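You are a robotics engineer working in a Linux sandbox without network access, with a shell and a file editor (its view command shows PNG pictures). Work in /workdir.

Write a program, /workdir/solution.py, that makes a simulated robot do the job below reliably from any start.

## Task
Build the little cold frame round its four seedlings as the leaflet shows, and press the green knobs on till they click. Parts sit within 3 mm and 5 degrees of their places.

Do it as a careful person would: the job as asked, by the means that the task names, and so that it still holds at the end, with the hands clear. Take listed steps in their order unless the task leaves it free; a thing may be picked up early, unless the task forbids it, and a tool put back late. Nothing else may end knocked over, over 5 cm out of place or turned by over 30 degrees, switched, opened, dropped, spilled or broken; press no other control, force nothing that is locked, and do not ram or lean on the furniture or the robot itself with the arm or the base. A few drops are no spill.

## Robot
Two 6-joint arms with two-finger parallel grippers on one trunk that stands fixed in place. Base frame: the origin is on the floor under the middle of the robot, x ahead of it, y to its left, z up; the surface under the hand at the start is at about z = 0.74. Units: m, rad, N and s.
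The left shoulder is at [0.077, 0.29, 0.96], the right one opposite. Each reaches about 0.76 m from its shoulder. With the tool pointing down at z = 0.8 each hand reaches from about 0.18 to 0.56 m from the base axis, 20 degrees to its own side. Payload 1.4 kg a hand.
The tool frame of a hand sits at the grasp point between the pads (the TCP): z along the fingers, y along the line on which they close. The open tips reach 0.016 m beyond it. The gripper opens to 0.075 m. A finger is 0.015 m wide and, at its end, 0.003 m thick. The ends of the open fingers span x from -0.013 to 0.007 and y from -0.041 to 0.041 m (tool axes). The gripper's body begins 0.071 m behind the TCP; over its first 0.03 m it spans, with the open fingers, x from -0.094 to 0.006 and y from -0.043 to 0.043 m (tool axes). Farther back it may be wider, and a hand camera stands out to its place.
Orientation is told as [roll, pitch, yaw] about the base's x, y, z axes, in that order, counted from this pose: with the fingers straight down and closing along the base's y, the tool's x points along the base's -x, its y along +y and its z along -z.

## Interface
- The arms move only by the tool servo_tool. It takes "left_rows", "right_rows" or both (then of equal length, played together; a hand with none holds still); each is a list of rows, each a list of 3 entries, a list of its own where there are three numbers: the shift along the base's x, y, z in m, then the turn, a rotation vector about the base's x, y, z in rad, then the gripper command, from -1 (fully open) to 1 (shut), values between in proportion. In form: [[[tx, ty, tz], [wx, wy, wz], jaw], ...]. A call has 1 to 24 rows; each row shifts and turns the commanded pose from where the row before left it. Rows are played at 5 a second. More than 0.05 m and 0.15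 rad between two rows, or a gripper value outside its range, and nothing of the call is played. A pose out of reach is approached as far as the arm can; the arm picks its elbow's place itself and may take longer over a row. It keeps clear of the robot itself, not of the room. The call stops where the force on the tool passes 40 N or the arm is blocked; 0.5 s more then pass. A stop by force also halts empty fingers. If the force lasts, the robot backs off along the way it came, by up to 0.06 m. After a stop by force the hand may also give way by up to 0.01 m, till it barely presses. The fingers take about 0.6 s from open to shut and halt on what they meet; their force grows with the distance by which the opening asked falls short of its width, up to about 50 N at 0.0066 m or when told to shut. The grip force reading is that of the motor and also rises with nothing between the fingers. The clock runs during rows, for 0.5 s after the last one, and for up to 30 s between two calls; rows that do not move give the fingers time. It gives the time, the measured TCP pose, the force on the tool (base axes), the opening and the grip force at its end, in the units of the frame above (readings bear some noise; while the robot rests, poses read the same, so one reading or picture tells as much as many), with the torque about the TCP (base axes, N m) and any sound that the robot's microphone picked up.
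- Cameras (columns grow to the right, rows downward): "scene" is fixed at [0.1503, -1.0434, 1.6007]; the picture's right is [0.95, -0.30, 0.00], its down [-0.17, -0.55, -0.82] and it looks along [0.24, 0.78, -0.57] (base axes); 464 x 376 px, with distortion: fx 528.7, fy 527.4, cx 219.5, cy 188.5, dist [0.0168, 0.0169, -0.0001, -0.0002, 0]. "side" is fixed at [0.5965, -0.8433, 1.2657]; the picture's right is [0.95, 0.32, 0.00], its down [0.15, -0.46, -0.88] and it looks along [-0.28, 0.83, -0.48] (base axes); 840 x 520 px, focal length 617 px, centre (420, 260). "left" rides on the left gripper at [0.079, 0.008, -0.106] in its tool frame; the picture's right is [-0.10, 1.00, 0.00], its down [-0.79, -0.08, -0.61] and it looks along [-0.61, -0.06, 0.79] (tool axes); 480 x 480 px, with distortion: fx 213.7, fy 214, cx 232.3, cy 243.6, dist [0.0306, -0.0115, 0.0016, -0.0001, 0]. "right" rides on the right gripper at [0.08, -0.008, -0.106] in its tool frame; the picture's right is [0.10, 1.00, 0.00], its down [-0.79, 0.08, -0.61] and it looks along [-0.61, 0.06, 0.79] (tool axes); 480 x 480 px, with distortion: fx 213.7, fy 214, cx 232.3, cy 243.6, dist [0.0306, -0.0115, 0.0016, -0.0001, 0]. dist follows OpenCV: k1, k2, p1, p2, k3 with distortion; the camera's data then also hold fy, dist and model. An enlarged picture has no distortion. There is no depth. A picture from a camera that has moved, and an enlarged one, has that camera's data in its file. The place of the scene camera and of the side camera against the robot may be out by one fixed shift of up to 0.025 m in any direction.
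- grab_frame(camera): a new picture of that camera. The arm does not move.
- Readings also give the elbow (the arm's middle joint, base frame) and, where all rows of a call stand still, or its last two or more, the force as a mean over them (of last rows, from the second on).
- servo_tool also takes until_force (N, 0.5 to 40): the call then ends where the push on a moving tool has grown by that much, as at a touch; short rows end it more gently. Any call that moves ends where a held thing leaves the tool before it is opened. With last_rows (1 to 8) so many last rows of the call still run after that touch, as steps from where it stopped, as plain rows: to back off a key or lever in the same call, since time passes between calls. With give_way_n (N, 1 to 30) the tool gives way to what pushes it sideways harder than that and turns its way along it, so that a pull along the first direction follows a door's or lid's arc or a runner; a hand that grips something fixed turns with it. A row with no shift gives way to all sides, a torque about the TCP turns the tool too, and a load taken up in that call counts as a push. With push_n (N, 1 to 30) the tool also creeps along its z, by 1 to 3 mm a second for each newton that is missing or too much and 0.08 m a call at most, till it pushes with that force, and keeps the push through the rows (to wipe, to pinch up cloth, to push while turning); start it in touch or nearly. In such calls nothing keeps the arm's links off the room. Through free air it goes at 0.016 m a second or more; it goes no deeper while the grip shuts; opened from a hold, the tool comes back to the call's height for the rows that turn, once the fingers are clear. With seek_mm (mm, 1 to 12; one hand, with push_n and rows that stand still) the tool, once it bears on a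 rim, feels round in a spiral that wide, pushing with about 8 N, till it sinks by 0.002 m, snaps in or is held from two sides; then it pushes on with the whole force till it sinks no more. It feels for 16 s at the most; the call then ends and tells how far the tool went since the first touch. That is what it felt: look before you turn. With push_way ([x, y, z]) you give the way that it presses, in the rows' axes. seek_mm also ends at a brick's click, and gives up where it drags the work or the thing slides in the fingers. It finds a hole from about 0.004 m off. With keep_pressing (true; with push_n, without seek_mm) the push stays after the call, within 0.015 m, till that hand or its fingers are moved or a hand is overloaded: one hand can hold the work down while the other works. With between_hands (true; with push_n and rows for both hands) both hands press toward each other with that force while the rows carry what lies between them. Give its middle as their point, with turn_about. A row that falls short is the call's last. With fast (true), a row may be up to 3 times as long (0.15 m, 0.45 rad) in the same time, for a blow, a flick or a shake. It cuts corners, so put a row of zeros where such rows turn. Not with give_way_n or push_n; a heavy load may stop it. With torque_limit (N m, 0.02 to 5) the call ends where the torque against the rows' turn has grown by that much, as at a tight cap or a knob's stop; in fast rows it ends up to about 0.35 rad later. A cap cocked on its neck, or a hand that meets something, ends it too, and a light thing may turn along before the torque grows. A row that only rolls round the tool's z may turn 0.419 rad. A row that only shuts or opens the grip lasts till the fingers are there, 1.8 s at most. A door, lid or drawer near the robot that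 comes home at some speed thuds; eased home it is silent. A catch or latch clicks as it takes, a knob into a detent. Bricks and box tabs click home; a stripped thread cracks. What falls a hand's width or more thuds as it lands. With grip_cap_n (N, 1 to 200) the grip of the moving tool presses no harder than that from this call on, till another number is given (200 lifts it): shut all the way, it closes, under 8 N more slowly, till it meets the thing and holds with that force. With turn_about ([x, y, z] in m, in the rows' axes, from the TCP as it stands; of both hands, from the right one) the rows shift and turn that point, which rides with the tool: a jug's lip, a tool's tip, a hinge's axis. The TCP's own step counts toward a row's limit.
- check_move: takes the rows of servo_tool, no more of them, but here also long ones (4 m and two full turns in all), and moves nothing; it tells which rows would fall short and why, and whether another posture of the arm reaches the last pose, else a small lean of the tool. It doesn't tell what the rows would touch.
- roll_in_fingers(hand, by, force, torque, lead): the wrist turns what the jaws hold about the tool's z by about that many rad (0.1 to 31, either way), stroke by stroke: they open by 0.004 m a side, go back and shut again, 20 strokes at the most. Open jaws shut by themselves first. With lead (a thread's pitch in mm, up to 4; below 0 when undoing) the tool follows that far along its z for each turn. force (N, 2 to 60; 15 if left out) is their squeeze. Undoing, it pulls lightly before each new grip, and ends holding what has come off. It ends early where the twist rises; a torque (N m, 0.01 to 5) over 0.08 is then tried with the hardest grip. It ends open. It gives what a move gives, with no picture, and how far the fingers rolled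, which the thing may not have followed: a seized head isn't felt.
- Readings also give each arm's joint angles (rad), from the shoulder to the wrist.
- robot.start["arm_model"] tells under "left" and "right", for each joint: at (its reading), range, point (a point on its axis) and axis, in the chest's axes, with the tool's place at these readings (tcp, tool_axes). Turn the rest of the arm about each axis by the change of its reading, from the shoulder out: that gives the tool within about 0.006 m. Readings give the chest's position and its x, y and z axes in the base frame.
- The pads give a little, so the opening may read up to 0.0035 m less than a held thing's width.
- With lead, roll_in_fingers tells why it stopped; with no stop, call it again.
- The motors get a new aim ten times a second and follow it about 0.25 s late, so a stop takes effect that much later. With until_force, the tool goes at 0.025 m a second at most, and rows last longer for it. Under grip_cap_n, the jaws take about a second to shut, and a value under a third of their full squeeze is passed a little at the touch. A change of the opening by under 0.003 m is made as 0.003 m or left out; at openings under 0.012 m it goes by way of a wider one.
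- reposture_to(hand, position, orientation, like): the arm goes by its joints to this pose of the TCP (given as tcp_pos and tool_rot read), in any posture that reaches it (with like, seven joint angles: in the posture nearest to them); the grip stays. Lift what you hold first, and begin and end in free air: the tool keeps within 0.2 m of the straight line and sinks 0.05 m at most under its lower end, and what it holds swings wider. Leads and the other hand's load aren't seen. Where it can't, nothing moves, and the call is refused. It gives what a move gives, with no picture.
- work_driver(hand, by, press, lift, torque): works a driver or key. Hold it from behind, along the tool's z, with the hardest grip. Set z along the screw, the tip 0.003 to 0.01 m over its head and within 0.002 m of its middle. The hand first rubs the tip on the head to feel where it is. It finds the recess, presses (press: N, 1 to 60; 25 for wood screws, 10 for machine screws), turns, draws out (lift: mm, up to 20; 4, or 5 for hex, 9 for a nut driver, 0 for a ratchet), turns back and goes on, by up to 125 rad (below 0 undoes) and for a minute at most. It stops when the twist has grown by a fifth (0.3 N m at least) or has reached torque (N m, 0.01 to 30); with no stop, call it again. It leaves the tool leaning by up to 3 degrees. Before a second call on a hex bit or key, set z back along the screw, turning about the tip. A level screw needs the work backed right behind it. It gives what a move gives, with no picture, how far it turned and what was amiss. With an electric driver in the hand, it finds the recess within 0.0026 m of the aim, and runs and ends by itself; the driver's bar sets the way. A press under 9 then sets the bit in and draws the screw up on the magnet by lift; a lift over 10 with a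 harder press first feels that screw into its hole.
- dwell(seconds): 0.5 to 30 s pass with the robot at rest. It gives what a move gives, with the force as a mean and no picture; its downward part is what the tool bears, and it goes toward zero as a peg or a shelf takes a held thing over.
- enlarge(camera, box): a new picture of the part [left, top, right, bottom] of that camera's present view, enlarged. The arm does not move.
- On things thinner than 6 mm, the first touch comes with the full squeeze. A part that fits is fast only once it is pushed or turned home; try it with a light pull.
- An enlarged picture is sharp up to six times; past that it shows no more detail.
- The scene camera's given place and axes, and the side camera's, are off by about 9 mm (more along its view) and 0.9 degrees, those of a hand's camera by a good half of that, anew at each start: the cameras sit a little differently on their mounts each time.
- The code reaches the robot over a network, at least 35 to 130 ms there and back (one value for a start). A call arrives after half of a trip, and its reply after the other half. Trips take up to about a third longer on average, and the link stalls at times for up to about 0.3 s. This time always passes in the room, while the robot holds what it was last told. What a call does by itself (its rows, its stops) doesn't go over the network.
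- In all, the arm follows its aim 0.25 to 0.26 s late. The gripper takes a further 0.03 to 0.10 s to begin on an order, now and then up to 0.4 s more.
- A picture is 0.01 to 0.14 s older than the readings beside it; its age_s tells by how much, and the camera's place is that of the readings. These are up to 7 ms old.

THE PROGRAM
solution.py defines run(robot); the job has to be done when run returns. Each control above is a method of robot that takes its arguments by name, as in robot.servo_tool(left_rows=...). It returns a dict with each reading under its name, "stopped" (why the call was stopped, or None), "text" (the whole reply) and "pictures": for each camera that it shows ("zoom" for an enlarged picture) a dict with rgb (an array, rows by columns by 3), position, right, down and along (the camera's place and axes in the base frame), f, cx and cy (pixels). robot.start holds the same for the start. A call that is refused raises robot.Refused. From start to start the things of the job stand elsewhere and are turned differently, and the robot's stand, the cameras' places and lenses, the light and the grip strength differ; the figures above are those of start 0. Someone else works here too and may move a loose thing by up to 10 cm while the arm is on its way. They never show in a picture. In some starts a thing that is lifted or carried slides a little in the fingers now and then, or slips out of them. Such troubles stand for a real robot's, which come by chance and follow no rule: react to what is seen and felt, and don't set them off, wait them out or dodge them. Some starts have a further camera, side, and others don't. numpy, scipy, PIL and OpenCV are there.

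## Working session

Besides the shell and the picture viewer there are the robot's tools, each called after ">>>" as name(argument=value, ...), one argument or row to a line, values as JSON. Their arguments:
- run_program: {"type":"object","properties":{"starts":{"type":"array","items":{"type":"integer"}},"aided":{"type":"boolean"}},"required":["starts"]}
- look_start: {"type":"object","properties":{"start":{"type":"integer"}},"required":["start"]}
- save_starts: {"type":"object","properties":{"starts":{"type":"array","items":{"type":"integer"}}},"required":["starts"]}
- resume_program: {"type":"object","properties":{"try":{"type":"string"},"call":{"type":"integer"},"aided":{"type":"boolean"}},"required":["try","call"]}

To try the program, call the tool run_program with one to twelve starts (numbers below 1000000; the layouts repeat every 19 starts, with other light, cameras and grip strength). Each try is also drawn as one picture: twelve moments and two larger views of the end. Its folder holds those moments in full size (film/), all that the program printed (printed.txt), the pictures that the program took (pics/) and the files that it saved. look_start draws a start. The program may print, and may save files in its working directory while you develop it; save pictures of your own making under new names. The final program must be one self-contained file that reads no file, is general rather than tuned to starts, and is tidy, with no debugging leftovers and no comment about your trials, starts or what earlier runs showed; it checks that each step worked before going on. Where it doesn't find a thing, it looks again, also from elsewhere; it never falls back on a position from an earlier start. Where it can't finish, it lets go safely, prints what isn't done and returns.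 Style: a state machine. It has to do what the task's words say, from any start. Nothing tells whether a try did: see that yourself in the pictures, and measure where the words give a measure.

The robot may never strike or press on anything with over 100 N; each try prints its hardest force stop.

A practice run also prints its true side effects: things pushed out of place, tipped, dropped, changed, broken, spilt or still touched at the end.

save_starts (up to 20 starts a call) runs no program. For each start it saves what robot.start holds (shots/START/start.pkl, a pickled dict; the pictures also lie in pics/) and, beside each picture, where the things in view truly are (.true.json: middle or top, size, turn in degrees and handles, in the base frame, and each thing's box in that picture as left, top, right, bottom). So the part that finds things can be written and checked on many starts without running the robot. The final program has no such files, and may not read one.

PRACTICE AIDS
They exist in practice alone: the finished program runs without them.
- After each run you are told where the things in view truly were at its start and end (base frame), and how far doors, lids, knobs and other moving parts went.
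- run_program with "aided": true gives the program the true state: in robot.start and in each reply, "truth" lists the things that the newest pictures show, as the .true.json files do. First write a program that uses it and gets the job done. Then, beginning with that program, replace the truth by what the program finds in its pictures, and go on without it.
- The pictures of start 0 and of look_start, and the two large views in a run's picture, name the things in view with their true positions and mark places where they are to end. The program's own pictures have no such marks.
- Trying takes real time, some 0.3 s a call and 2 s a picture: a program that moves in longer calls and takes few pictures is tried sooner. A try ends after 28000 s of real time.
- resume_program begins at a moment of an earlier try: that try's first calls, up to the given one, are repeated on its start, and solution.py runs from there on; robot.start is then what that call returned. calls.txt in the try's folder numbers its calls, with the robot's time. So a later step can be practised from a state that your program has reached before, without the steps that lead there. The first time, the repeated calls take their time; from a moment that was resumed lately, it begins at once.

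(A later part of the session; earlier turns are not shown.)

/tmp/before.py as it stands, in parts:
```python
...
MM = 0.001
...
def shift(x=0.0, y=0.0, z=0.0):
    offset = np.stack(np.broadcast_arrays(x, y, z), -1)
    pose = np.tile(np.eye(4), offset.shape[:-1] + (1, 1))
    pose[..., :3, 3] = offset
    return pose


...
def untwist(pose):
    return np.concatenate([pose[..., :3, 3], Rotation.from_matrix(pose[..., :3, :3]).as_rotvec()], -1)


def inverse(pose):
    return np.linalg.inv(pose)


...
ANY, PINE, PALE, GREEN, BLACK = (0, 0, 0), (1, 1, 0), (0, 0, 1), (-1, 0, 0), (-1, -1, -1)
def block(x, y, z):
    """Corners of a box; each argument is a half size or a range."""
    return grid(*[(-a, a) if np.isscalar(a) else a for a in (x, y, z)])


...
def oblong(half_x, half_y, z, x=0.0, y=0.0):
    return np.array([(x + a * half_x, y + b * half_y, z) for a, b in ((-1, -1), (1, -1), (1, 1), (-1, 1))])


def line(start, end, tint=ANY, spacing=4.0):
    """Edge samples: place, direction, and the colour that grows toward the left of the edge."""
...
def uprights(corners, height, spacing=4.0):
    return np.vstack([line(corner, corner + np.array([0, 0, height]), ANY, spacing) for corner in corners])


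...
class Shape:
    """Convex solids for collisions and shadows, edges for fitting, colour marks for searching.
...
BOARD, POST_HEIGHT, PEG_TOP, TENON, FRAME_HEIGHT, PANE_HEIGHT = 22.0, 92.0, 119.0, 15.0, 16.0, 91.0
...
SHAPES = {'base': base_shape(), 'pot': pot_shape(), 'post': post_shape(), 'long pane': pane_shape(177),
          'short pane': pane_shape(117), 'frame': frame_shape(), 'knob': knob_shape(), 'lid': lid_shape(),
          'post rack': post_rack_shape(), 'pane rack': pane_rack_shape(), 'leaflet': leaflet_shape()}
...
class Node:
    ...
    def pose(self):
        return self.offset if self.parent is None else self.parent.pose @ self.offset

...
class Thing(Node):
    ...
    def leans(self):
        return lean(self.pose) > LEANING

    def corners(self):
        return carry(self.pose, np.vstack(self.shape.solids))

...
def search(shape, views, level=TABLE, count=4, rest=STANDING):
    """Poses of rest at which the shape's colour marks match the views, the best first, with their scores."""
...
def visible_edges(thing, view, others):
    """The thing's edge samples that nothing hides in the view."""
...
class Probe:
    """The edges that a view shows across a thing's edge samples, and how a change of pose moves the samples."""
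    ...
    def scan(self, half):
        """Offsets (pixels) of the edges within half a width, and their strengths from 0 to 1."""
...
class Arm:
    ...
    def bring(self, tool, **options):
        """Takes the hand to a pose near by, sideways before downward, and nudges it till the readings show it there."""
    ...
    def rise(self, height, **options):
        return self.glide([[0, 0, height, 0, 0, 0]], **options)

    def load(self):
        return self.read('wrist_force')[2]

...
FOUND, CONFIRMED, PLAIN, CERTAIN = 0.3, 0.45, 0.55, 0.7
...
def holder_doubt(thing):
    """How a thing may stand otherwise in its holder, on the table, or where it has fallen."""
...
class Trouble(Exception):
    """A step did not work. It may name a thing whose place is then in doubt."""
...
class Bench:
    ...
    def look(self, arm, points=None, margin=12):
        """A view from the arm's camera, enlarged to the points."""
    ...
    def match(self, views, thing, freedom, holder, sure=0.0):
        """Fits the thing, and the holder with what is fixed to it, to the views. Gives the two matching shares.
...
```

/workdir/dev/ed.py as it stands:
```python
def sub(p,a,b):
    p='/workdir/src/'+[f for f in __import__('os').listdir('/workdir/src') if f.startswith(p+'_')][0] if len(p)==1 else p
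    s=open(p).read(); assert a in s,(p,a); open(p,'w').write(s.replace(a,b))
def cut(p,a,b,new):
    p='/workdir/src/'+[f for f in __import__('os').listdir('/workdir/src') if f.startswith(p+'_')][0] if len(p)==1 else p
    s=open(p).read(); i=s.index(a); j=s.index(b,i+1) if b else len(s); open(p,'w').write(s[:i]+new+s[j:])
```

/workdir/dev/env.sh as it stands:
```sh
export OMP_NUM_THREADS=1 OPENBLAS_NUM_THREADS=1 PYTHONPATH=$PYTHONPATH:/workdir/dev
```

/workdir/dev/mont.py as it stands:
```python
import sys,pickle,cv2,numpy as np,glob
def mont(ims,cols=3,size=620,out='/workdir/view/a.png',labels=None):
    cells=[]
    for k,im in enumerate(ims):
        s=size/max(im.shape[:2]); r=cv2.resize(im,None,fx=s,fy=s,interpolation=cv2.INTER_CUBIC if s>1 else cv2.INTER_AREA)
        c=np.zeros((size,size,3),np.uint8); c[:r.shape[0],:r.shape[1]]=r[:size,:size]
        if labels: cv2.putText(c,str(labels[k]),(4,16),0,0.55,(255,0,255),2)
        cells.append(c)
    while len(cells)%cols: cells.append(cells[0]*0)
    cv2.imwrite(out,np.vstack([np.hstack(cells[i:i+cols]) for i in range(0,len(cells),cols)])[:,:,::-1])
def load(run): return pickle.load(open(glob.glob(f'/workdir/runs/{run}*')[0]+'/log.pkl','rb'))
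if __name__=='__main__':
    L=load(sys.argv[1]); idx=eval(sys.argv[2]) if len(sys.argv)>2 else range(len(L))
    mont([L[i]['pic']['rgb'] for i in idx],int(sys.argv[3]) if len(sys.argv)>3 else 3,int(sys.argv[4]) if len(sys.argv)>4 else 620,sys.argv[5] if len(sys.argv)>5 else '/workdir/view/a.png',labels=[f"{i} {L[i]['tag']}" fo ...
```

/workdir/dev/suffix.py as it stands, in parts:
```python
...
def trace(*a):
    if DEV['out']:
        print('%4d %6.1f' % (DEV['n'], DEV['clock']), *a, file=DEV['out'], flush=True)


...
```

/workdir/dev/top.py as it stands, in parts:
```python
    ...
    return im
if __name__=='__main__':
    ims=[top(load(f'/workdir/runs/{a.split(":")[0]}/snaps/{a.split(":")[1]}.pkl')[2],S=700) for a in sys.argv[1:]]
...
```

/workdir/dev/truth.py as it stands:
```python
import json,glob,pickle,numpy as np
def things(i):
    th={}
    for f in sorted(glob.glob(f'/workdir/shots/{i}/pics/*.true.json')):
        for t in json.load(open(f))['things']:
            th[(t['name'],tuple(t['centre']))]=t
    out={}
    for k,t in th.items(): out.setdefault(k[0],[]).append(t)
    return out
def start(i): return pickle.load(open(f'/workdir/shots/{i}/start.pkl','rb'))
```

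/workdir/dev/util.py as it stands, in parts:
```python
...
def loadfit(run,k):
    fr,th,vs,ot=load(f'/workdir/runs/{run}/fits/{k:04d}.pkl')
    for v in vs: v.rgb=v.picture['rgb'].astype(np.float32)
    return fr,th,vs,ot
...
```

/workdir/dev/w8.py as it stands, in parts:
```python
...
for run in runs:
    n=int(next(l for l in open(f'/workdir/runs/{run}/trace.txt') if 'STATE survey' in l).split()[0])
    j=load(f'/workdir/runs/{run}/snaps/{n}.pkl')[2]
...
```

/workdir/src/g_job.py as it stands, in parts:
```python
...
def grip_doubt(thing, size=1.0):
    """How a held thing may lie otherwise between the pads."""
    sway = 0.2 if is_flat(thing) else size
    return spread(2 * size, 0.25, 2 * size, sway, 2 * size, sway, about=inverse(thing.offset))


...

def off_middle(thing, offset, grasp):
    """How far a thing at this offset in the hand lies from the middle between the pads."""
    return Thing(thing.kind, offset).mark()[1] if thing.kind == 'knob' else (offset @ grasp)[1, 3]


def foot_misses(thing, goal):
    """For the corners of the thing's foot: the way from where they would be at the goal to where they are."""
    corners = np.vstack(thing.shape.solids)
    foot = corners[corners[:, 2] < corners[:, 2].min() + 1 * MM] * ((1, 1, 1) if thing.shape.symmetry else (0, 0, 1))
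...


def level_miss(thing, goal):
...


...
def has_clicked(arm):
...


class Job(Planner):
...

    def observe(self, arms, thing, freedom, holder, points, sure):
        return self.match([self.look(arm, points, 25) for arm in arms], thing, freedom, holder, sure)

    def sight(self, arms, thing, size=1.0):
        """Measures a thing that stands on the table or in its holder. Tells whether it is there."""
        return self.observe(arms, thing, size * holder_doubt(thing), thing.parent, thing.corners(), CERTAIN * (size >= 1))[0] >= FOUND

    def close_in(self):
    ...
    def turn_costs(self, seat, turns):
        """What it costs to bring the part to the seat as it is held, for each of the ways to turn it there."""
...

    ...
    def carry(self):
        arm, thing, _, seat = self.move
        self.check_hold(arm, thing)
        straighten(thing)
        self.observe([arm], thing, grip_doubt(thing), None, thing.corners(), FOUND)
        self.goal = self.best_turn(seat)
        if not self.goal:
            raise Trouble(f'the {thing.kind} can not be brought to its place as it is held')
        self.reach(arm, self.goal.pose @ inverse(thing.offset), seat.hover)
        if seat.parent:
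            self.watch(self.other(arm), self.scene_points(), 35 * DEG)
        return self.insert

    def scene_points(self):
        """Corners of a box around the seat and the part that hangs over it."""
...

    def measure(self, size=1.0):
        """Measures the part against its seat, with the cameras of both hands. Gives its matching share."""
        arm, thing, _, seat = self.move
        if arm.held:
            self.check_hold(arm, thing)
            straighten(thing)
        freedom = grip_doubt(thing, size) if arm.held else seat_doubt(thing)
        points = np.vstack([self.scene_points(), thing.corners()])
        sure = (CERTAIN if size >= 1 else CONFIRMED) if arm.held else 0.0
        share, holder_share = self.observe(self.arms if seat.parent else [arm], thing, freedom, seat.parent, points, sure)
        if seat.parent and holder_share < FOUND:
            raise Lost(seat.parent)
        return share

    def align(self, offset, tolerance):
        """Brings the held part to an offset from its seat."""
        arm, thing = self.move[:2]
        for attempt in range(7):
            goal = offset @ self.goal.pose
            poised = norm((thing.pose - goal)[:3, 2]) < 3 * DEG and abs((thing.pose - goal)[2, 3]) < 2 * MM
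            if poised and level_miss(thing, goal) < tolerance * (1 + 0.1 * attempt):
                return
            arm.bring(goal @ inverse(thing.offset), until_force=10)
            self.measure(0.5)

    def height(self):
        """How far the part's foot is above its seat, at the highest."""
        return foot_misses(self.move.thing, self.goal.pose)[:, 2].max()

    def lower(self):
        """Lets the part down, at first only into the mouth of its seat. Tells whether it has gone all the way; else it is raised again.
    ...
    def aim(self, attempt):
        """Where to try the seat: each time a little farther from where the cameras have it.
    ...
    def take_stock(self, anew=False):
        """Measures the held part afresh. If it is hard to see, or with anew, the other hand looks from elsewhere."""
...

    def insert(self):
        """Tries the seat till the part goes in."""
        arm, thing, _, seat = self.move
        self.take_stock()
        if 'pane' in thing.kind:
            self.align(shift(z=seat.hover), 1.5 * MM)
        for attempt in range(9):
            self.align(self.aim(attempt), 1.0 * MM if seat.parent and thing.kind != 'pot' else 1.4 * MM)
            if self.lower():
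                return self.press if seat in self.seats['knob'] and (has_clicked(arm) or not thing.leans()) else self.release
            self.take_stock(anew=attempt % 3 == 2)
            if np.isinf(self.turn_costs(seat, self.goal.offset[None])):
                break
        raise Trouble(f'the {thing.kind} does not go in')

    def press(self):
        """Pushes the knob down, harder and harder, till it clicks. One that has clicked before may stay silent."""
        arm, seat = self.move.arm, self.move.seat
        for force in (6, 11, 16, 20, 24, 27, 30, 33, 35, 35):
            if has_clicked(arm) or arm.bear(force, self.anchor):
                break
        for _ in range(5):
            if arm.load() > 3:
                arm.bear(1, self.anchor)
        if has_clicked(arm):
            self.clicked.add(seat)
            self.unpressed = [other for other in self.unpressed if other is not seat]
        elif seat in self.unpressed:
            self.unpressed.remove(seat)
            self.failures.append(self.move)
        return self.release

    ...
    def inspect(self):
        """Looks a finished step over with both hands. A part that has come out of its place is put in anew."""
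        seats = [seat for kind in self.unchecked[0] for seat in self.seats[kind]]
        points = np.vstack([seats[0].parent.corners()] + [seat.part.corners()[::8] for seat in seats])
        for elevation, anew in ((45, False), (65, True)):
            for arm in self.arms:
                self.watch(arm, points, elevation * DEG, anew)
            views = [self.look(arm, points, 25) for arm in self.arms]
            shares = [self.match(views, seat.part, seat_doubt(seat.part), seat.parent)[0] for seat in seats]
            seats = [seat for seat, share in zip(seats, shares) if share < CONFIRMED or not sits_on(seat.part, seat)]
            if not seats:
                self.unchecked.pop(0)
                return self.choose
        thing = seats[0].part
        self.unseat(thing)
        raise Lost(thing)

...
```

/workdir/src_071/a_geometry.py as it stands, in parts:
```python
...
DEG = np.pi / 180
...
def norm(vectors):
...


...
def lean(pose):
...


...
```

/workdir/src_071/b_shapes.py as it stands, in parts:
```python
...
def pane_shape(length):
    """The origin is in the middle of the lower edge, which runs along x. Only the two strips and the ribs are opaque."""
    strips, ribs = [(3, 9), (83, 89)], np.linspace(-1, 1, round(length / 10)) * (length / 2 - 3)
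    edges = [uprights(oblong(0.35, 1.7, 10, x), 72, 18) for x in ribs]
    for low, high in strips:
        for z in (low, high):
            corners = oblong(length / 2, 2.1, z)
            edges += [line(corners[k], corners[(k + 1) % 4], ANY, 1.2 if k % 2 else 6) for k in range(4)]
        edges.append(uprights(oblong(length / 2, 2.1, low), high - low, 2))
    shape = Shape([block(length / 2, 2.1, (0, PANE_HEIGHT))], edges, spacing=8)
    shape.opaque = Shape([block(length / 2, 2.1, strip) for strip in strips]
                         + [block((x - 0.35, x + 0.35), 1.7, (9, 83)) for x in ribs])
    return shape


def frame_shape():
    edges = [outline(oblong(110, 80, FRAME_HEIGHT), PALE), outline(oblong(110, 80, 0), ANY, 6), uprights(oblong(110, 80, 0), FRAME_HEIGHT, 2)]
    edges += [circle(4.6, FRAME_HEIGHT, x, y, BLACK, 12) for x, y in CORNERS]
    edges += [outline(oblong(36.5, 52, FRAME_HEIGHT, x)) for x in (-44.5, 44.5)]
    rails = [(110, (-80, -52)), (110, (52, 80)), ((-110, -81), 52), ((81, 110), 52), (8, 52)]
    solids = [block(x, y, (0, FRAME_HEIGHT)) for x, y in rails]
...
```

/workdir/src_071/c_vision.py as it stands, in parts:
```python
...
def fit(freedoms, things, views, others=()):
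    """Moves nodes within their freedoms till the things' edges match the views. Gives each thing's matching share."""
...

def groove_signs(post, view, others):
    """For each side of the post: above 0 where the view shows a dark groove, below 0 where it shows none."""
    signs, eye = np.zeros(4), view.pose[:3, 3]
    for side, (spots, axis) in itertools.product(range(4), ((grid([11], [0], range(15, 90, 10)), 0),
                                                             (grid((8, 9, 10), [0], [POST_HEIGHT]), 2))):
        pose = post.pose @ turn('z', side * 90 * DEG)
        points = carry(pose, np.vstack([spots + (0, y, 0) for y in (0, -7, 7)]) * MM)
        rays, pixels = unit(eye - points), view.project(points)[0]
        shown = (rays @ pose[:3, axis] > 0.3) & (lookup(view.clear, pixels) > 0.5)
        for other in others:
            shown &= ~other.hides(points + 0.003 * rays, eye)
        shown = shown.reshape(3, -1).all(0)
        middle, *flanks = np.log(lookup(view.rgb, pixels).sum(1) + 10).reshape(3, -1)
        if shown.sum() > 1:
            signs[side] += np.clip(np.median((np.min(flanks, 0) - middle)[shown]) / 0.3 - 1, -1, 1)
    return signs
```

View /workdir/view/a.png

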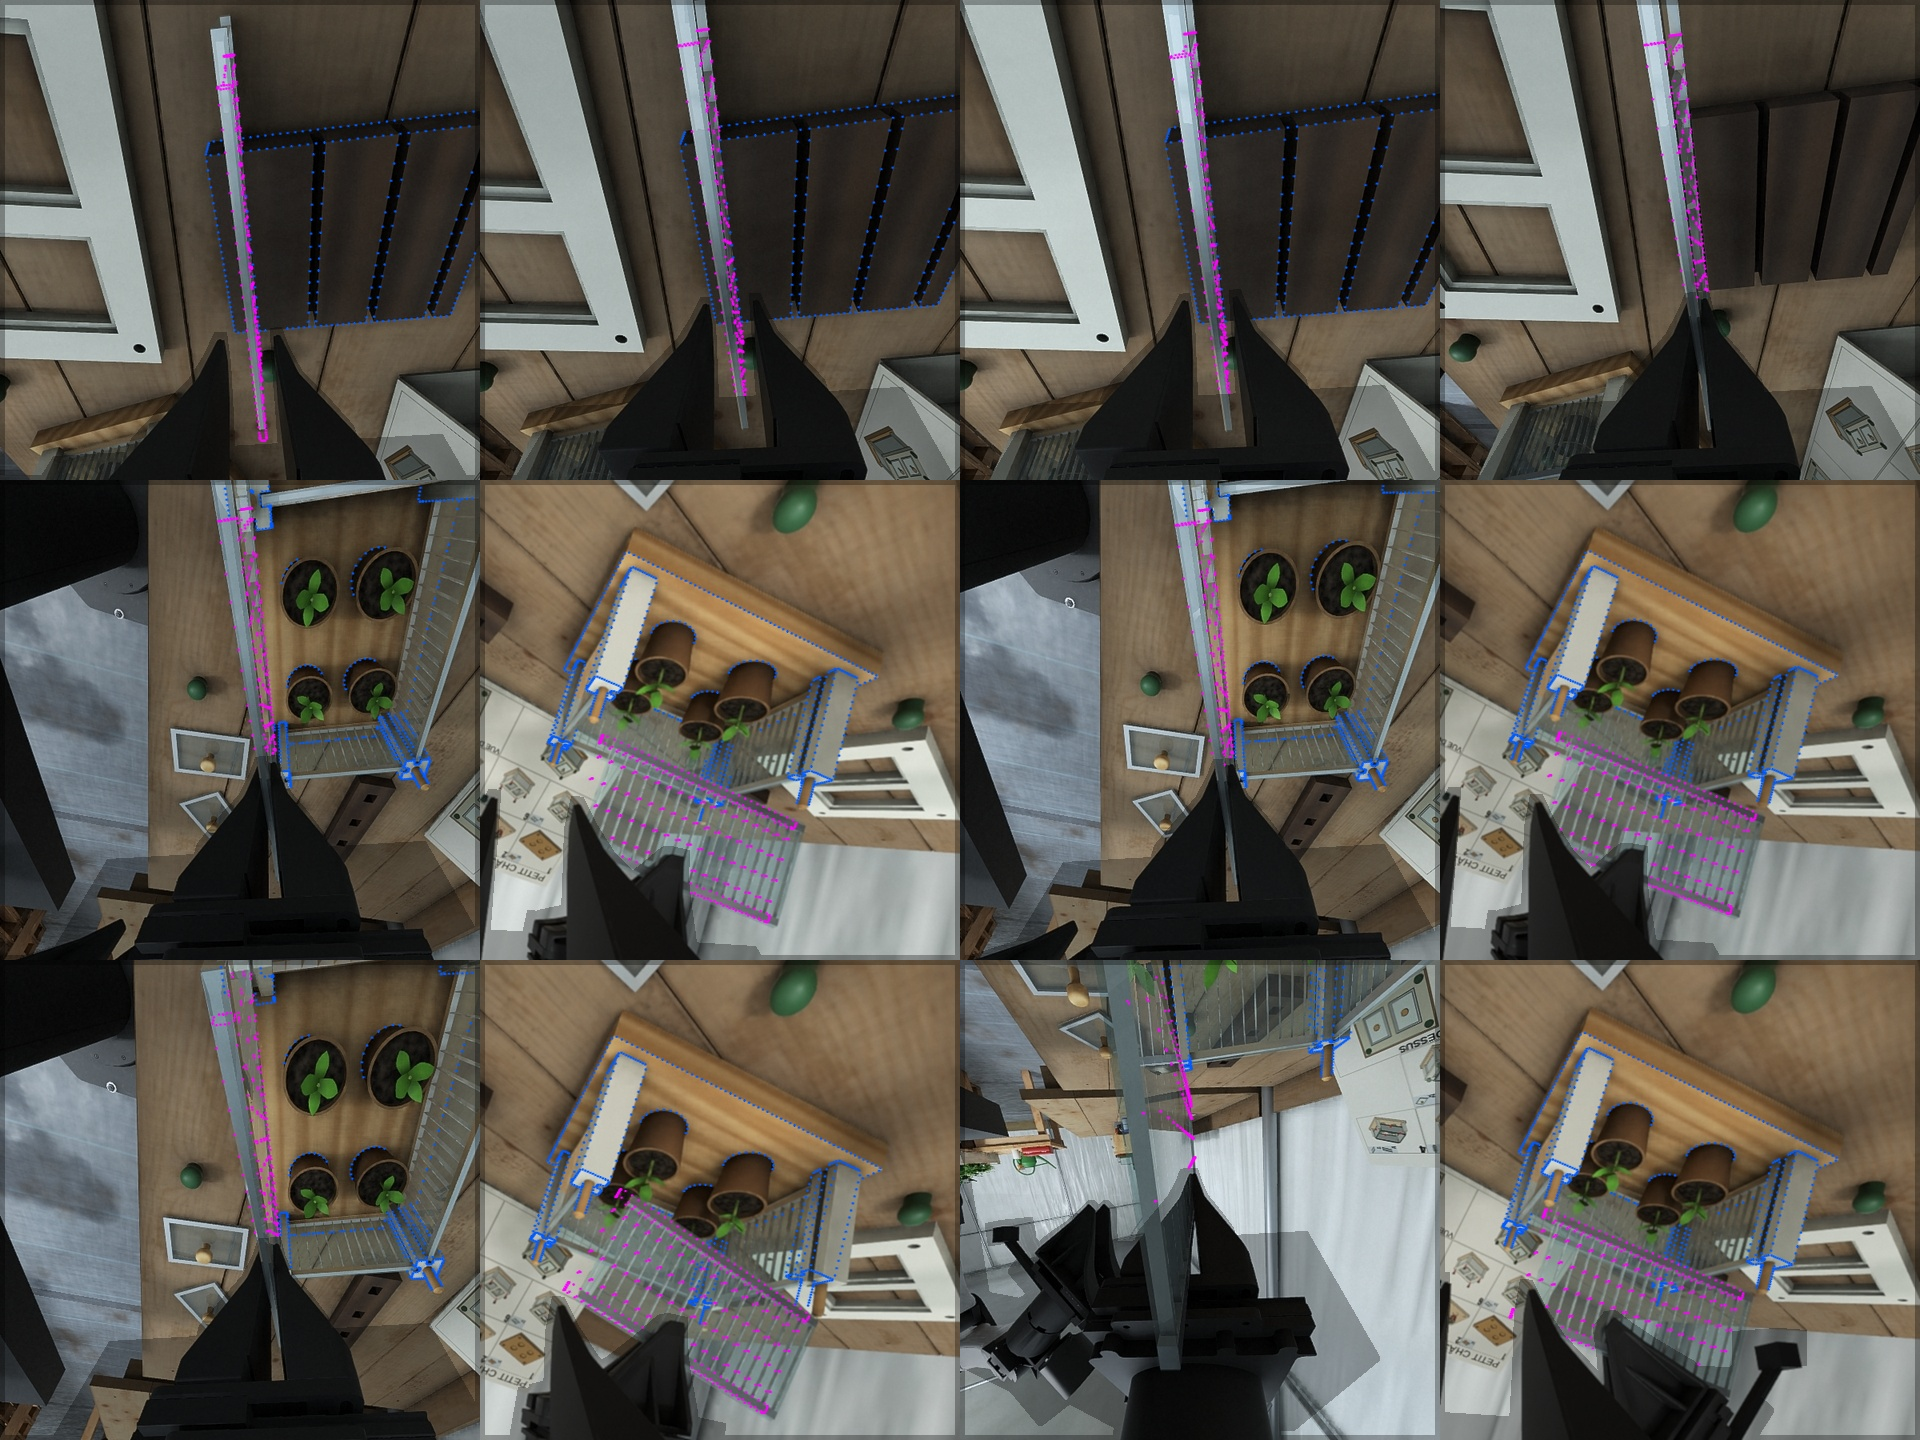

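```bash
cd /workdir/dev; . ./env.sh; sed -n '374,400p' ../src/e_bench.py; sed -n '/^def edges_toward/,/^def visible/p' ../src/c_vision.py; W=150 bash tr.sh 072_start184 682 690; cat > al.py <<'E'
from util import *
import re
def ends_shape(kind):
    s=SHAPES[kind]; import copy; e=copy.copy(s); L=abs(s.edges[:,0]).max(); e.edges=s.edges[abs(s.edges[:,0])>L-0.0005]; return e
def trial(run,k):
    fr,th,vs,ot=loadfit(run,k); t=th[0]
    known={n:n.offset for n in fr}; fit(fr,th,vs,ot); known={n:n.offset for n in fr}; out=[]
    for d in (0,-20,-10,10,20):
        for n,o in known.items(): n.offset=o
        t.offset=known[t]@shift(d*MM); sh=fit(fr,th,vs,ot)
        out.append((d,round(untwist(inverse(known[t])@t.offset)[0]*1000,1),round(sh[0],2)))
    return out
for k in map(int,sys.argv[2:]): print(k,trial(sys.argv[1],k))
E
python al.py 072_start184 186 187 188 189 191 192 193 194 206 2>&1 | sed 's/np.float64//g' | tail -12
```

```text
    def fill_rack(self, rack):
        if rack.kind == 'post rack':
            self.things += [Thing('post', shift(0, y * MM, BOARD * MM), rack) for y in POST_HOLES]
        else:
            self.things += [Thing('long pane' if y > 0 else 'short pane', shift(0, y * MM, SLOT_FLOOR * MM), rack) for y in PANE_SLOTS]

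    def check_rack(self, rack):
        """Measures a rack and its parts from near by, from further places where a view leaves doubts."""
        parts = [thing for thing in self.riders(rack) if thing is not rack]
        posts = [part for part in parts if part.kind == 'post']
        points = np.vstack([part.corners() for part in parts + [rack]])
        arm = self.nearer_arm(points.mean(0))
        for elevation in (60, 80, 45):
            self.watch(arm, points[::max(1, len(points) // 30)], elevation * DEG)
            views = [self.look(arm, points, 30)]
            for size in (2.0, 0.5):
                shares = list(fit({rack: size * spread(4, 4, 0.5, yaw=2)}, [rack], views, self.things))
            shares += [fit({part: holder_doubt(part)}, [part], views, self.things)[0] for part in parts]
            for post in posts:
                self.face_post(post, views)
            if min(shares) > FOUND and all(map(self.faces_known, posts)):
                return
def edges_toward(thing, eye):
    """The thing's edge samples that it doesn't hide from the eye itself."""
    eye = carry(inverse(thing.pose), eye[None])[0]
    edges = thing.shape.edges_from(eye)
    return edges[~thing.shape.opaque.hides(edges[:, :3], eye, -0.25 * MM)]


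def visible_edges(thing, view, others):
682 l 1 rows {'grip_cap_n': 200} at [570.1, 313.2, 833.4] F [1.3, -0.7, 1.2] w 3.1 g 57.2 
682 STATE slide
684 l 1 rows {} at [553.7, 365.7, 831.9] F [1.3, 0.6, 0.5] w 20.0 g 0.0 
687 fit 185 check_rack pane rack [0.85] pane 13.4/3.9
687 fit 186 check_rack pane rack [0.85] pane 0.0/0.0
687 fit 187 check_rack long pane [0.74] long 3.6/0.4
687 STATE choose mem 702
687 STATE grasp left long pane [553.1 357.24 746.79] to [395. 39. 762.] tilt 10
689 fit 188 sight long pane [0.67 0.91] pane 1.4/0.1 hand 2.6/0.2 long 2.2/0.2
690 l 3 rows u12 at [554.9, 348.2, 830.2] F [0.0, 0.2, 0.0] w 20.0 g 0.0 
186 [(0, (0.0), (0.85)), (-20, (-17.9), (0.56)), (-10, (-9.3), (0.61)), (10, (10.2), (0.6)), (20, (19.3), (0.55))]
187 [(0, (-0.0), (0.74)), (-20, (-20.2), (0.73)), (-10, (-10.1), (0.82)), (10, (10.0), (0.7)), (20, (20.0), (0.68))]
188 [(0, (0.8), (0.67)), (-20, (-20.9), (0.75)), (-10, (-11.8), (0.76)), (10, (11.0), (0.68)), (20, (21.9), (0.66))]
189 [(0, (0.0), (0.62)), (-20, (-20.4), (0.64)), (-10, (-10.3), (0.66)), (10, (9.8), (0.6)), (20, (19.7), (0.59))]
191 [(0, (-0.1), (0.6)), (-20, (-22.0), (0.67)), (-10, (-11.9), (0.65)), (10, (9.9), (0.59)), (20, (20.0), (0.56))]
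192 [(0, (0.1), (0.58)), (-20, (-22.2), (0.59)), (-10, (-12.2), (0.58)), (10, (10.6), (0.57)), (20, (21.3), (0.57))]
193 [(0, (0.2), (0.57)), (-20, (-19.3), (0.56)), (-10, (-9.2), (0.61)), (10, (9.7), (0.52)), (20, (20.5), (0.51))]
194 [(0, (0.4), (0.56)), (-20, (-19.8), (0.55)), (-10, (-9.7), (0.61)), (10, (10.2), (0.52)), (20, (20.3), (0.52))]
206 [(0, (0.1), (0.61)), (-20, (-20.5), (0.61)), (-10, (-10.2), (0.64)), (10, (9.7), (0.57)), (20, (20.2), (0.57))]
```

```bash
cd /workdir/dev; . ./env.sh; cat > al.py <<'E'
from util import *
import re,copy
def sub_shape(kind,edges):
    e=copy.copy(SHAPES[kind]); e.edges=edges; return e
def parts(kind):
    s=SHAPES[kind]; L=abs(s.edges[:,0]).max()
    ends=s.edges[abs(s.edges[:,0])>L-0.0005]
    def strips(a,b): return np.vstack([line((sx*(L/MM+a),y,z),(sx*(L/MM+b),y,z),ANY,2) for sx in(-1,1) for y in(-2.1,2.1) for z in (3,9,83,89)])
    return [sub_shape(kind,e) for e in (ends,strips(-9,-1),strips(1,9),uprights(oblong(L/MM,1.5,10),72,6))]
P={k:parts(k) for k in('long pane','short pane')}
def evidence(t,shape,pose,vs,ot):
    g=Thing(t.kind,pose,shape=shape); out=[]
    for v in vs:
        e=visible_edges(g,v,ot)
        if len(e):
            o,s=Probe(g,v,e).scan(3); sup=(s*np.exp(-.5*o**2)).max(1); out.append((sup.sum(),len(e)))
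        else: out.append((0,0))
    return np.sum(out,0)
D=np.arange(-33,33.1,1.0)
if __name__=='__main__':
  res=[]
  for run in sys.argv[2:]:
    for l in open(f'/workdir/runs/{run}/trace.txt'):
        m=re.search(r' fit (\d+) (\w+) (long|short) pane',l)
        if m:
            k=int(m.group(1)); fr,th,vs,ot=loadfit(run,k); t=th[0]; sh=fit(fr,th,vs,ot)
            ot=[o for o in ot if o is not t]
            ev=np.array([[evidence(t,s,t.pose@shift(d*MM),vs,ot) for s in P[t.kind]] for d in D])
            res.append(dict(run=run,k=k,who=m.group(2),kind=t.kind,share=sh[0],z=t.pose[2,3],n=len(vs),held=isinstance(t.parent,Hand),ev=ev))
  pickle.dump(res,open(sys.argv[1],'wb')); print(len(res))
E
(time python al.py /tmp/al1.pkl 072_start184 072_start185) 2>&1 | grep -v '^$' & python al.py /tmp/al2.pkl 072_start203 072_start147; wait
```

```text
141
real	1m31.528s
user	1m30.485s
sys	0m0.173s
139
```

```bash
cd /workdir/dev; . ./env.sh; cat > al2.py <<'E'
import pickle,numpy as np,cv2
res=pickle.load(open('/tmp/al1.pkl','rb'))+pickle.load(open('/tmp/al2.pkl','rb'))
rows=[]
for r in res:
    ev=r['ev']; s=ev[...,0]; n=ev[...,1]
    a=s[:,0]-.35*n[:,0]; b=(s[:,1]-.45*n[:,1])-(s[:,2]-.45*n[:,2]); c=s[:,3]-.35*n[:,3]
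    cells=[]
    for v in (a,b,c,a+b+c):
        v=v-v.max(); g=np.clip(255+v*12,0,255).astype(np.uint8); im=np.repeat(np.repeat(np.dstack([g,g,g]),11,0),3,1); j=v.argmax(); im[:,3*j:3*j+3]=(0,200,0) if abs(j-33)<4 else (0,0,255); cells+= [im,np.full((11,4,3),(255,0,0),np.uint8)]
    lab=np.full((11,130,3),255,np.uint8); cv2.putText(lab,'%s %d %s %d %.0f'%(r['run'][-3:],r['k'],r['who'][:4],r['n'],r['z']*1000),(0,9),0,.33,(0,0,0))
    rows.append(np.hstack([lab]+cells))
h=(len(rows)+1)//2
while len(rows)<2*h: rows.append(rows[0]*0)
cv2.imwrite('/workdir/view/a.png',np.hstack([np.vstack(rows[:h]),np.vstack(rows[h:])]))
E
python al2.py
```

```text
(no output)
```

View /workdir/view/a.png

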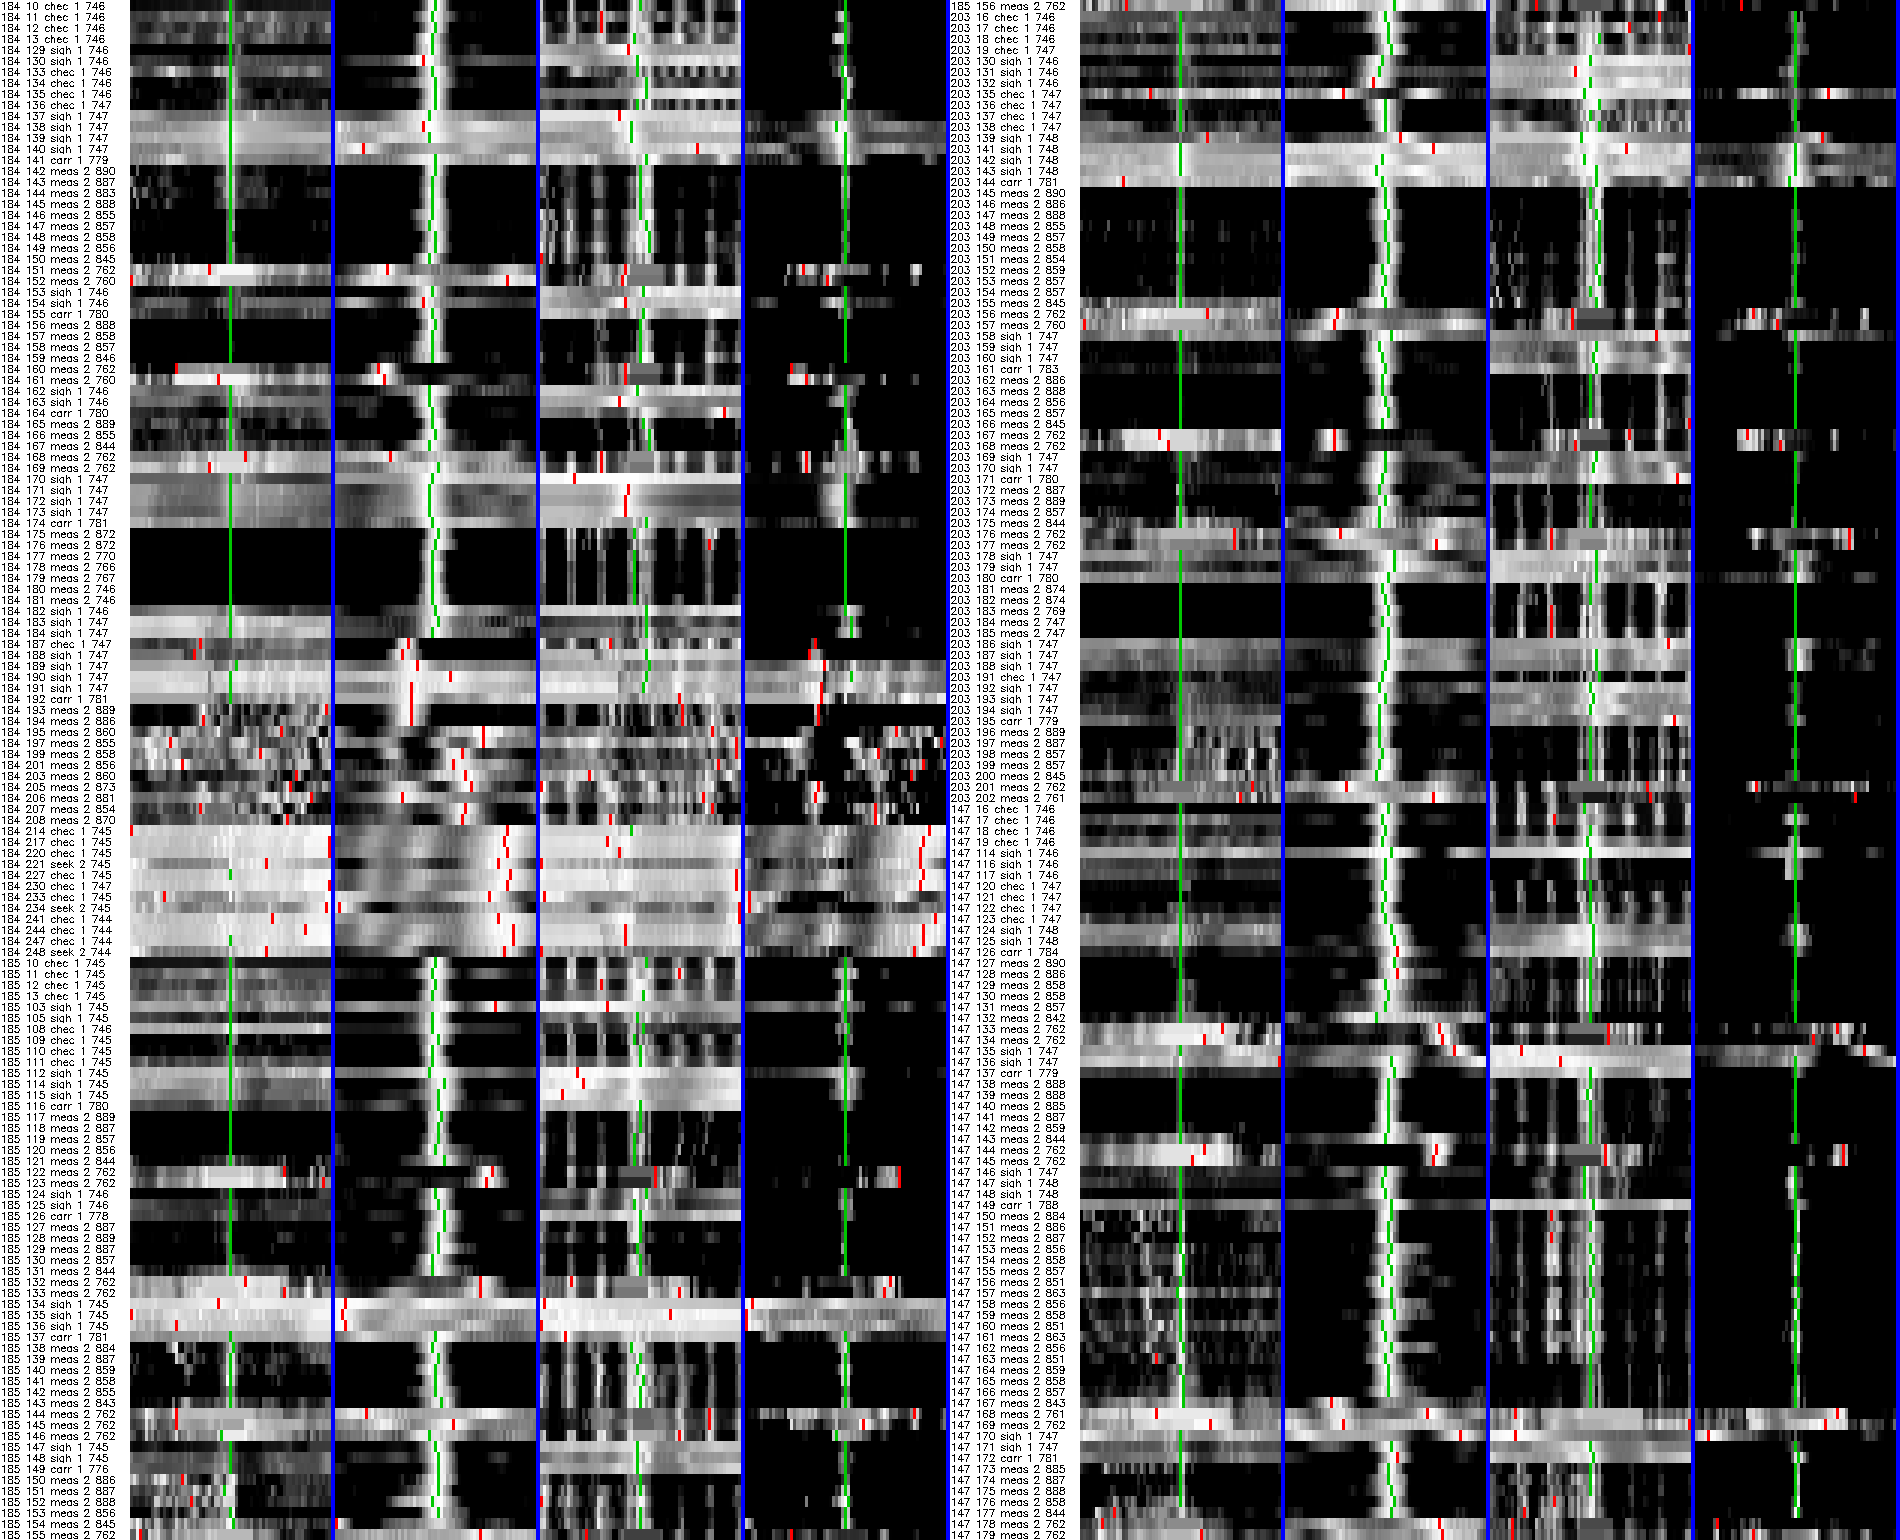

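```bash
cd /workdir/dev; . ./env.sh; cat > al3.py <<'E'
import pickle,numpy as np
res=pickle.load(open('/tmp/al1.pkl','rb'))+pickle.load(open('/tmp/al2.pkl','rb'))
D=np.arange(-33,34); out={}
for r in res:
    if r['who']=='measure' and r['z']>.852 and r['share']>.45:
        ev=r['ev']; e=ev[...,0]-.4*ev[...,1]
        bad=r['run'].endswith('184') and r['k']>=193; c=-10*bad
        for name,w in dict(ab=(1,1,-1,0),abc=(1,1,-1,1),b=(0,1,-1,0),a2b=(.5,1,-1,0)).items():
            v=e@w; m=v[abs(D-c)<=4].max()-v[abs(D-c)>4].max()
            out.setdefault(name,[]).append((round(m),r['run'][-3:],r['k']))
            if bad: print(name,r['k'],D[v.argmax()],round(v.max()-v[33]),round(m),end=' | ')
        if bad: print()
for k,v in out.items(): print(k,len(v),np.median([x[0] for x in v]),sorted(v)[:10])
E
python al3.py
```

```text
ab 193 -9 32 20 | abc 193 -9 48 35 | b 193 -8 25 8 | a2b 193 -9 28 14 | 
ab 194 -9 38 27 | abc 194 -9 61 30 | b 194 -8 27 10 | a2b 194 -9 33 19 | 
ab 205 -9 25 3 | abc 205 -9 33 8 | b 205 12 18 -2 | a2b 205 -9 20 0 | 
ab 206 -10 14 9 | abc 206 -10 20 13 | b 206 -11 8 4 | a2b 206 -10 11 7 | 
ab 207 10 14 -1 | abc 207 10 24 -1 | b 207 10 14 -8 | a2b 207 10 14 -7 | 
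ab 208 10 25 -12 | abc 208 10 28 -5 | b 208 9 21 -11 | a2b 208 10 22 -11 | 
ab 89 35.0 [(-12, '184', 208), (-1, '184', 207), (3, '184', 205), (8, '185', 152), (9, '184', 206), (16, '185', 151), (20, '184', 193), (20, '203', 198), (21, '147', 158), (21, '185', 150)]
abc 89 52.0 [(-5, '184', 208), (-1, '184', 207), (8, '184', 205), (11, '185', 152), (13, '184', 206), (28, '147', 158), (30, '184', 194), (30, '203', 198), (31, '147', 153), (31, '147', 159)]
b 89 12.0 [(-11, '184', 208), (-8, '184', 207), (-2, '184', 205), (1, '147', 128), (3, '185', 152), (4, '184', 206), (4, '185', 127), (4, '185', 129), (6, '147', 159), (6, '147', 175)]
a2b 89 23.0 [(-11, '184', 208), (-7, '184', 207), (0, '184', 205), (6, '185', 152), (7, '184', 206), (13, '147', 153), (13, '147', 158), (14, '147', 128), (14, '184', 193), (15, '147', 162)]
```

```bash
cd /workdir/dev; . ./env.sh; python - <<'E'
from ed import *
sub('b','''    """The origin is in the middle of the lower edge, which runs along x. Only the two strips and the ribs are opaque."""
''','''    """The origin is in the middle of the lower edge, which runs along x. Only the two strips and the ribs are opaque.

    ends has only the edges at the ends of the strips, beyond those that they would have if they went on.
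    """
''')
sub('b','''    shape = Shape([block(length / 2, 2.1, (0, PANE_HEIGHT))], edges, spacing=8)
    shape.opaque = Shape([block(length / 2, 2.1, strip) for strip in strips]
                         + [block((x - 0.35, x + 0.35), 1.7, (9, 83)) for x in ribs])
    return shape
''','''    shape = Shape([block(length / 2, 2.1, (0, PANE_HEIGHT))], edges, spacing=8)
    bars = [block(length / 2, 2.1, strip) for strip in strips]
    shape.opaque = Shape(bars + [block((x - 0.35, x + 0.35), 1.7, (9, 83)) for x in ribs])

    def stubs(way):
        return [line((x + way * np.sign(x), y, z), (x + 9 * way * np.sign(x), y, z), ANY, 2) for x, y, z in np.vstack(bars)]

    shape.ends = Shape(bars, stubs(-1) + [shape.edges[abs(shape.edges[:, 0]) > (length / 2 - 0.5) * MM]])
    shape.beyond = Shape(bars, stubs(1))
    return shape
''')
sub('c','''def groove_signs(''','''def find_ends(pane, views, others):
    """Moves a fitted pane along itself to where its ends show, as its ribs also match a rib or two farther on. Tells whether it did."""
    def evidence(shape, pose, view):
        model = Thing(pane.kind, pose, shape=shape)
        edges = visible_edges(model, view, [other for other in others if other is not pane])
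        if not len(edges):
            return 0.0
        offsets, strengths = Probe(model, view, edges).scan(3)
        return ((strengths * np.exp(-0.5 * offsets ** 2)).max(1) - 0.4).sum()

    slides = np.arange(-33, 34) * MM
    scores = np.array([sum(evidence(pane.shape.ends, pose, view) - evidence(pane.shape.beyond, pose, view) for view in views)
                       for pose in pane.pose @ shift(slides)])
    amiss = scores.max() > scores[abs(slides) < 4 * MM].max() + 6
    if amiss:
        pane.offset = pane.offset @ shift(slides[scores.argmax()])
    return amiss


def groove_signs(''')
sub('g','''    def observe(self, arms, thing, freedom, holder, points, sure):
        return self.match([self.look(arm, points, 25) for arm in arms], thing, freedom, holder, sure)
''','''    def views(self, arms, points):
        return [self.look(arm, points, 25) for arm in arms]
''')
sub('g','''        return self.observe(arms, thing, size * holder_doubt(thing), thing.parent, thing.corners(), CERTAIN * (size >= 1))[0] >= FOUND
''','''        views = self.views(arms, thing.corners())
        return self.match(views, thing, size * holder_doubt(thing), thing.parent, CERTAIN * (size >= 1))[0] >= FOUND
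''')
sub('g','''        self.observe([arm], thing, grip_doubt(thing), None, thing.corners(), FOUND)
''','''        self.match(self.views([arm], thing.corners()), thing, grip_doubt(thing), None, FOUND)
''')
sub('g','''        points = np.vstack([self.scene_points(), thing.corners()])
        sure = (CERTAIN if size >= 1 else CONFIRMED) if arm.held else 0.0
        share, holder_share = self.observe(self.arms if seat.parent else [arm], thing, freedom, seat.parent, points, sure)
''','''        views = self.views(self.arms if seat.parent else [arm], np.vstack([self.scene_points(), thing.corners()]))
        sure = (CERTAIN if size >= 1 else CONFIRMED) if arm.held else 0.0
        share, holder_share = self.match(views, thing, freedom, seat.parent, sure)
        if 'pane' in thing.kind and share >= CONFIRMED and self.height() > seat.entry + 0.01 and find_ends(thing, views, self.things):
            share, holder_share = self.match(views, thing, freedom, seat.parent)
''')
sub('g','''            views = [self.look(arm, points, 25) for arm in self.arms]
''','''            views = self.views(self.arms, points)
''')
cut('g','    def align(self','    def height(self','''    def align(self, offset, tolerance):
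        """Brings the held part to an offset from its seat. Tells whether it went freely: a pane that catches turns between the pads."""
        arm, thing = self.move[:2]
        held = thing.offset
        for attempt in range(7):
            goal = offset @ self.goal.pose
            poised = norm((thing.pose - goal)[:3, 2]) < 3 * DEG and abs((thing.pose - goal)[2, 3]) < 2 * MM
            if poised and level_miss(thing, goal) < tolerance * (1 + 0.1 * attempt):
                break
            arm.bring(goal @ inverse(thing.offset), until_force=10)
            self.measure(0.5)
            if pivot(thing, held) > 5 * DEG:
                return False
        return True

''')
sub('g','''def off_middle(''','''def pivot(thing, offset):
    """How far a pane has turned between the pads since it lay at this offset."""
    return lean(inverse(offset) @ thing.offset) * ('pane' in thing.kind)


def off_middle(''')
cut('g','    def insert(self','    def press(self','''    def insert(self):
        """Tries the seat till the part goes in. A pane is lined up above the pegs first, and anew if it catches on one."""
        arm, thing, _, seat = self.move
        self.take_stock()
        held, passed = thing.offset, False
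        for attempt in range(9):
            if 'pane' in thing.kind and not passed:
                self.align(shift(z=seat.hover), 1.5 * MM)
            passed = self.align(self.aim(attempt), 1.0 * MM if seat.parent and thing.kind != 'pot' else 1.4 * MM)
            if not passed:
                arm.rise(seat.hover - foot_misses(thing, self.goal.pose)[:, 2].min())
            elif self.lower():
                return self.press if seat in self.seats['knob'] and (has_clicked(arm) or not thing.leans()) else self.release
            self.take_stock(anew=attempt % 3 == 2 or not passed)
            if pivot(thing, held) > 18 * DEG or np.isinf(self.turn_costs(seat, self.goal.offset[None])):
                break
        raise Trouble(f'the {thing.kind} does not go in')

''')
E
grep -n "observe" ../src/*.py; grep -n "def lean" -A4 ../src/a_geometry.py; grep -n "def shift" -A8 ../src/a_geometry.py
cat > al4.py <<'E'
from util import *
import re
n=0
for run in sys.argv[1:]:
    for l in open(f'/workdir/runs/{run}/trace.txt'):
        m=re.search(r' fit (\d+) (measure|check_rack) (long|short) pane',l)
        if m:
            k=int(m.group(1)); fr,th,vs,ot=loadfit(run,k); t=th[0]
            if m.group(2)=='measure' and t.pose[2,3]<.862: continue
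            sh=fit(fr,th,vs,ot); o=t.offset; t0=time.time(); n+=1
            if sh[0]>=CONFIRMED and find_ends(t,vs,ot): print(run,k,m.group(2),'%.2f'%sh[0],round((inverse(o)@t.offset)[0,3]*1000),'%.2f'%fit(fr,th,vs,ot)[0],'%.1fs'%(time.time()-t0))
print(n)
E
python al4.py 072_start184 072_start185 & python al4.py 072_start203 072_start147; wait
```

```text
89:def lean(pose):
90-    return np.arccos(np.clip(pose[..., 2, 2], -1, 1))
91-
92-
93-def upright(pose, height):
27:def shift(x=0.0, y=0.0, z=0.0):
28-    offset = np.stack(np.broadcast_arrays(x, y, z), -1)
29-    pose = np.tile(np.eye(4), offset.shape[:-1] + (1, 1))
30-    pose[..., :3, 3] = offset
31-    return pose
32-
33-
34-def turn(axis, angle):
35-    i, j = {'x': (1, 2), 'y': (2, 0), 'z': (0, 1)}[axis]
072_start203 135 check_rack 0.52 11 0.70 0.2s
41
072_start184 187 check_rack 0.74 -10 0.82 0.2s
072_start184 193 measure 0.57 -9 0.62 0.6s
072_start184 194 measure 0.58 -9 0.61 0.6s
072_start184 205 measure 0.63 11 0.60 0.6s
072_start184 206 measure 0.60 -10 0.64 0.6s
072_start184 208 measure 0.60 10 0.61 0.6s
49
```

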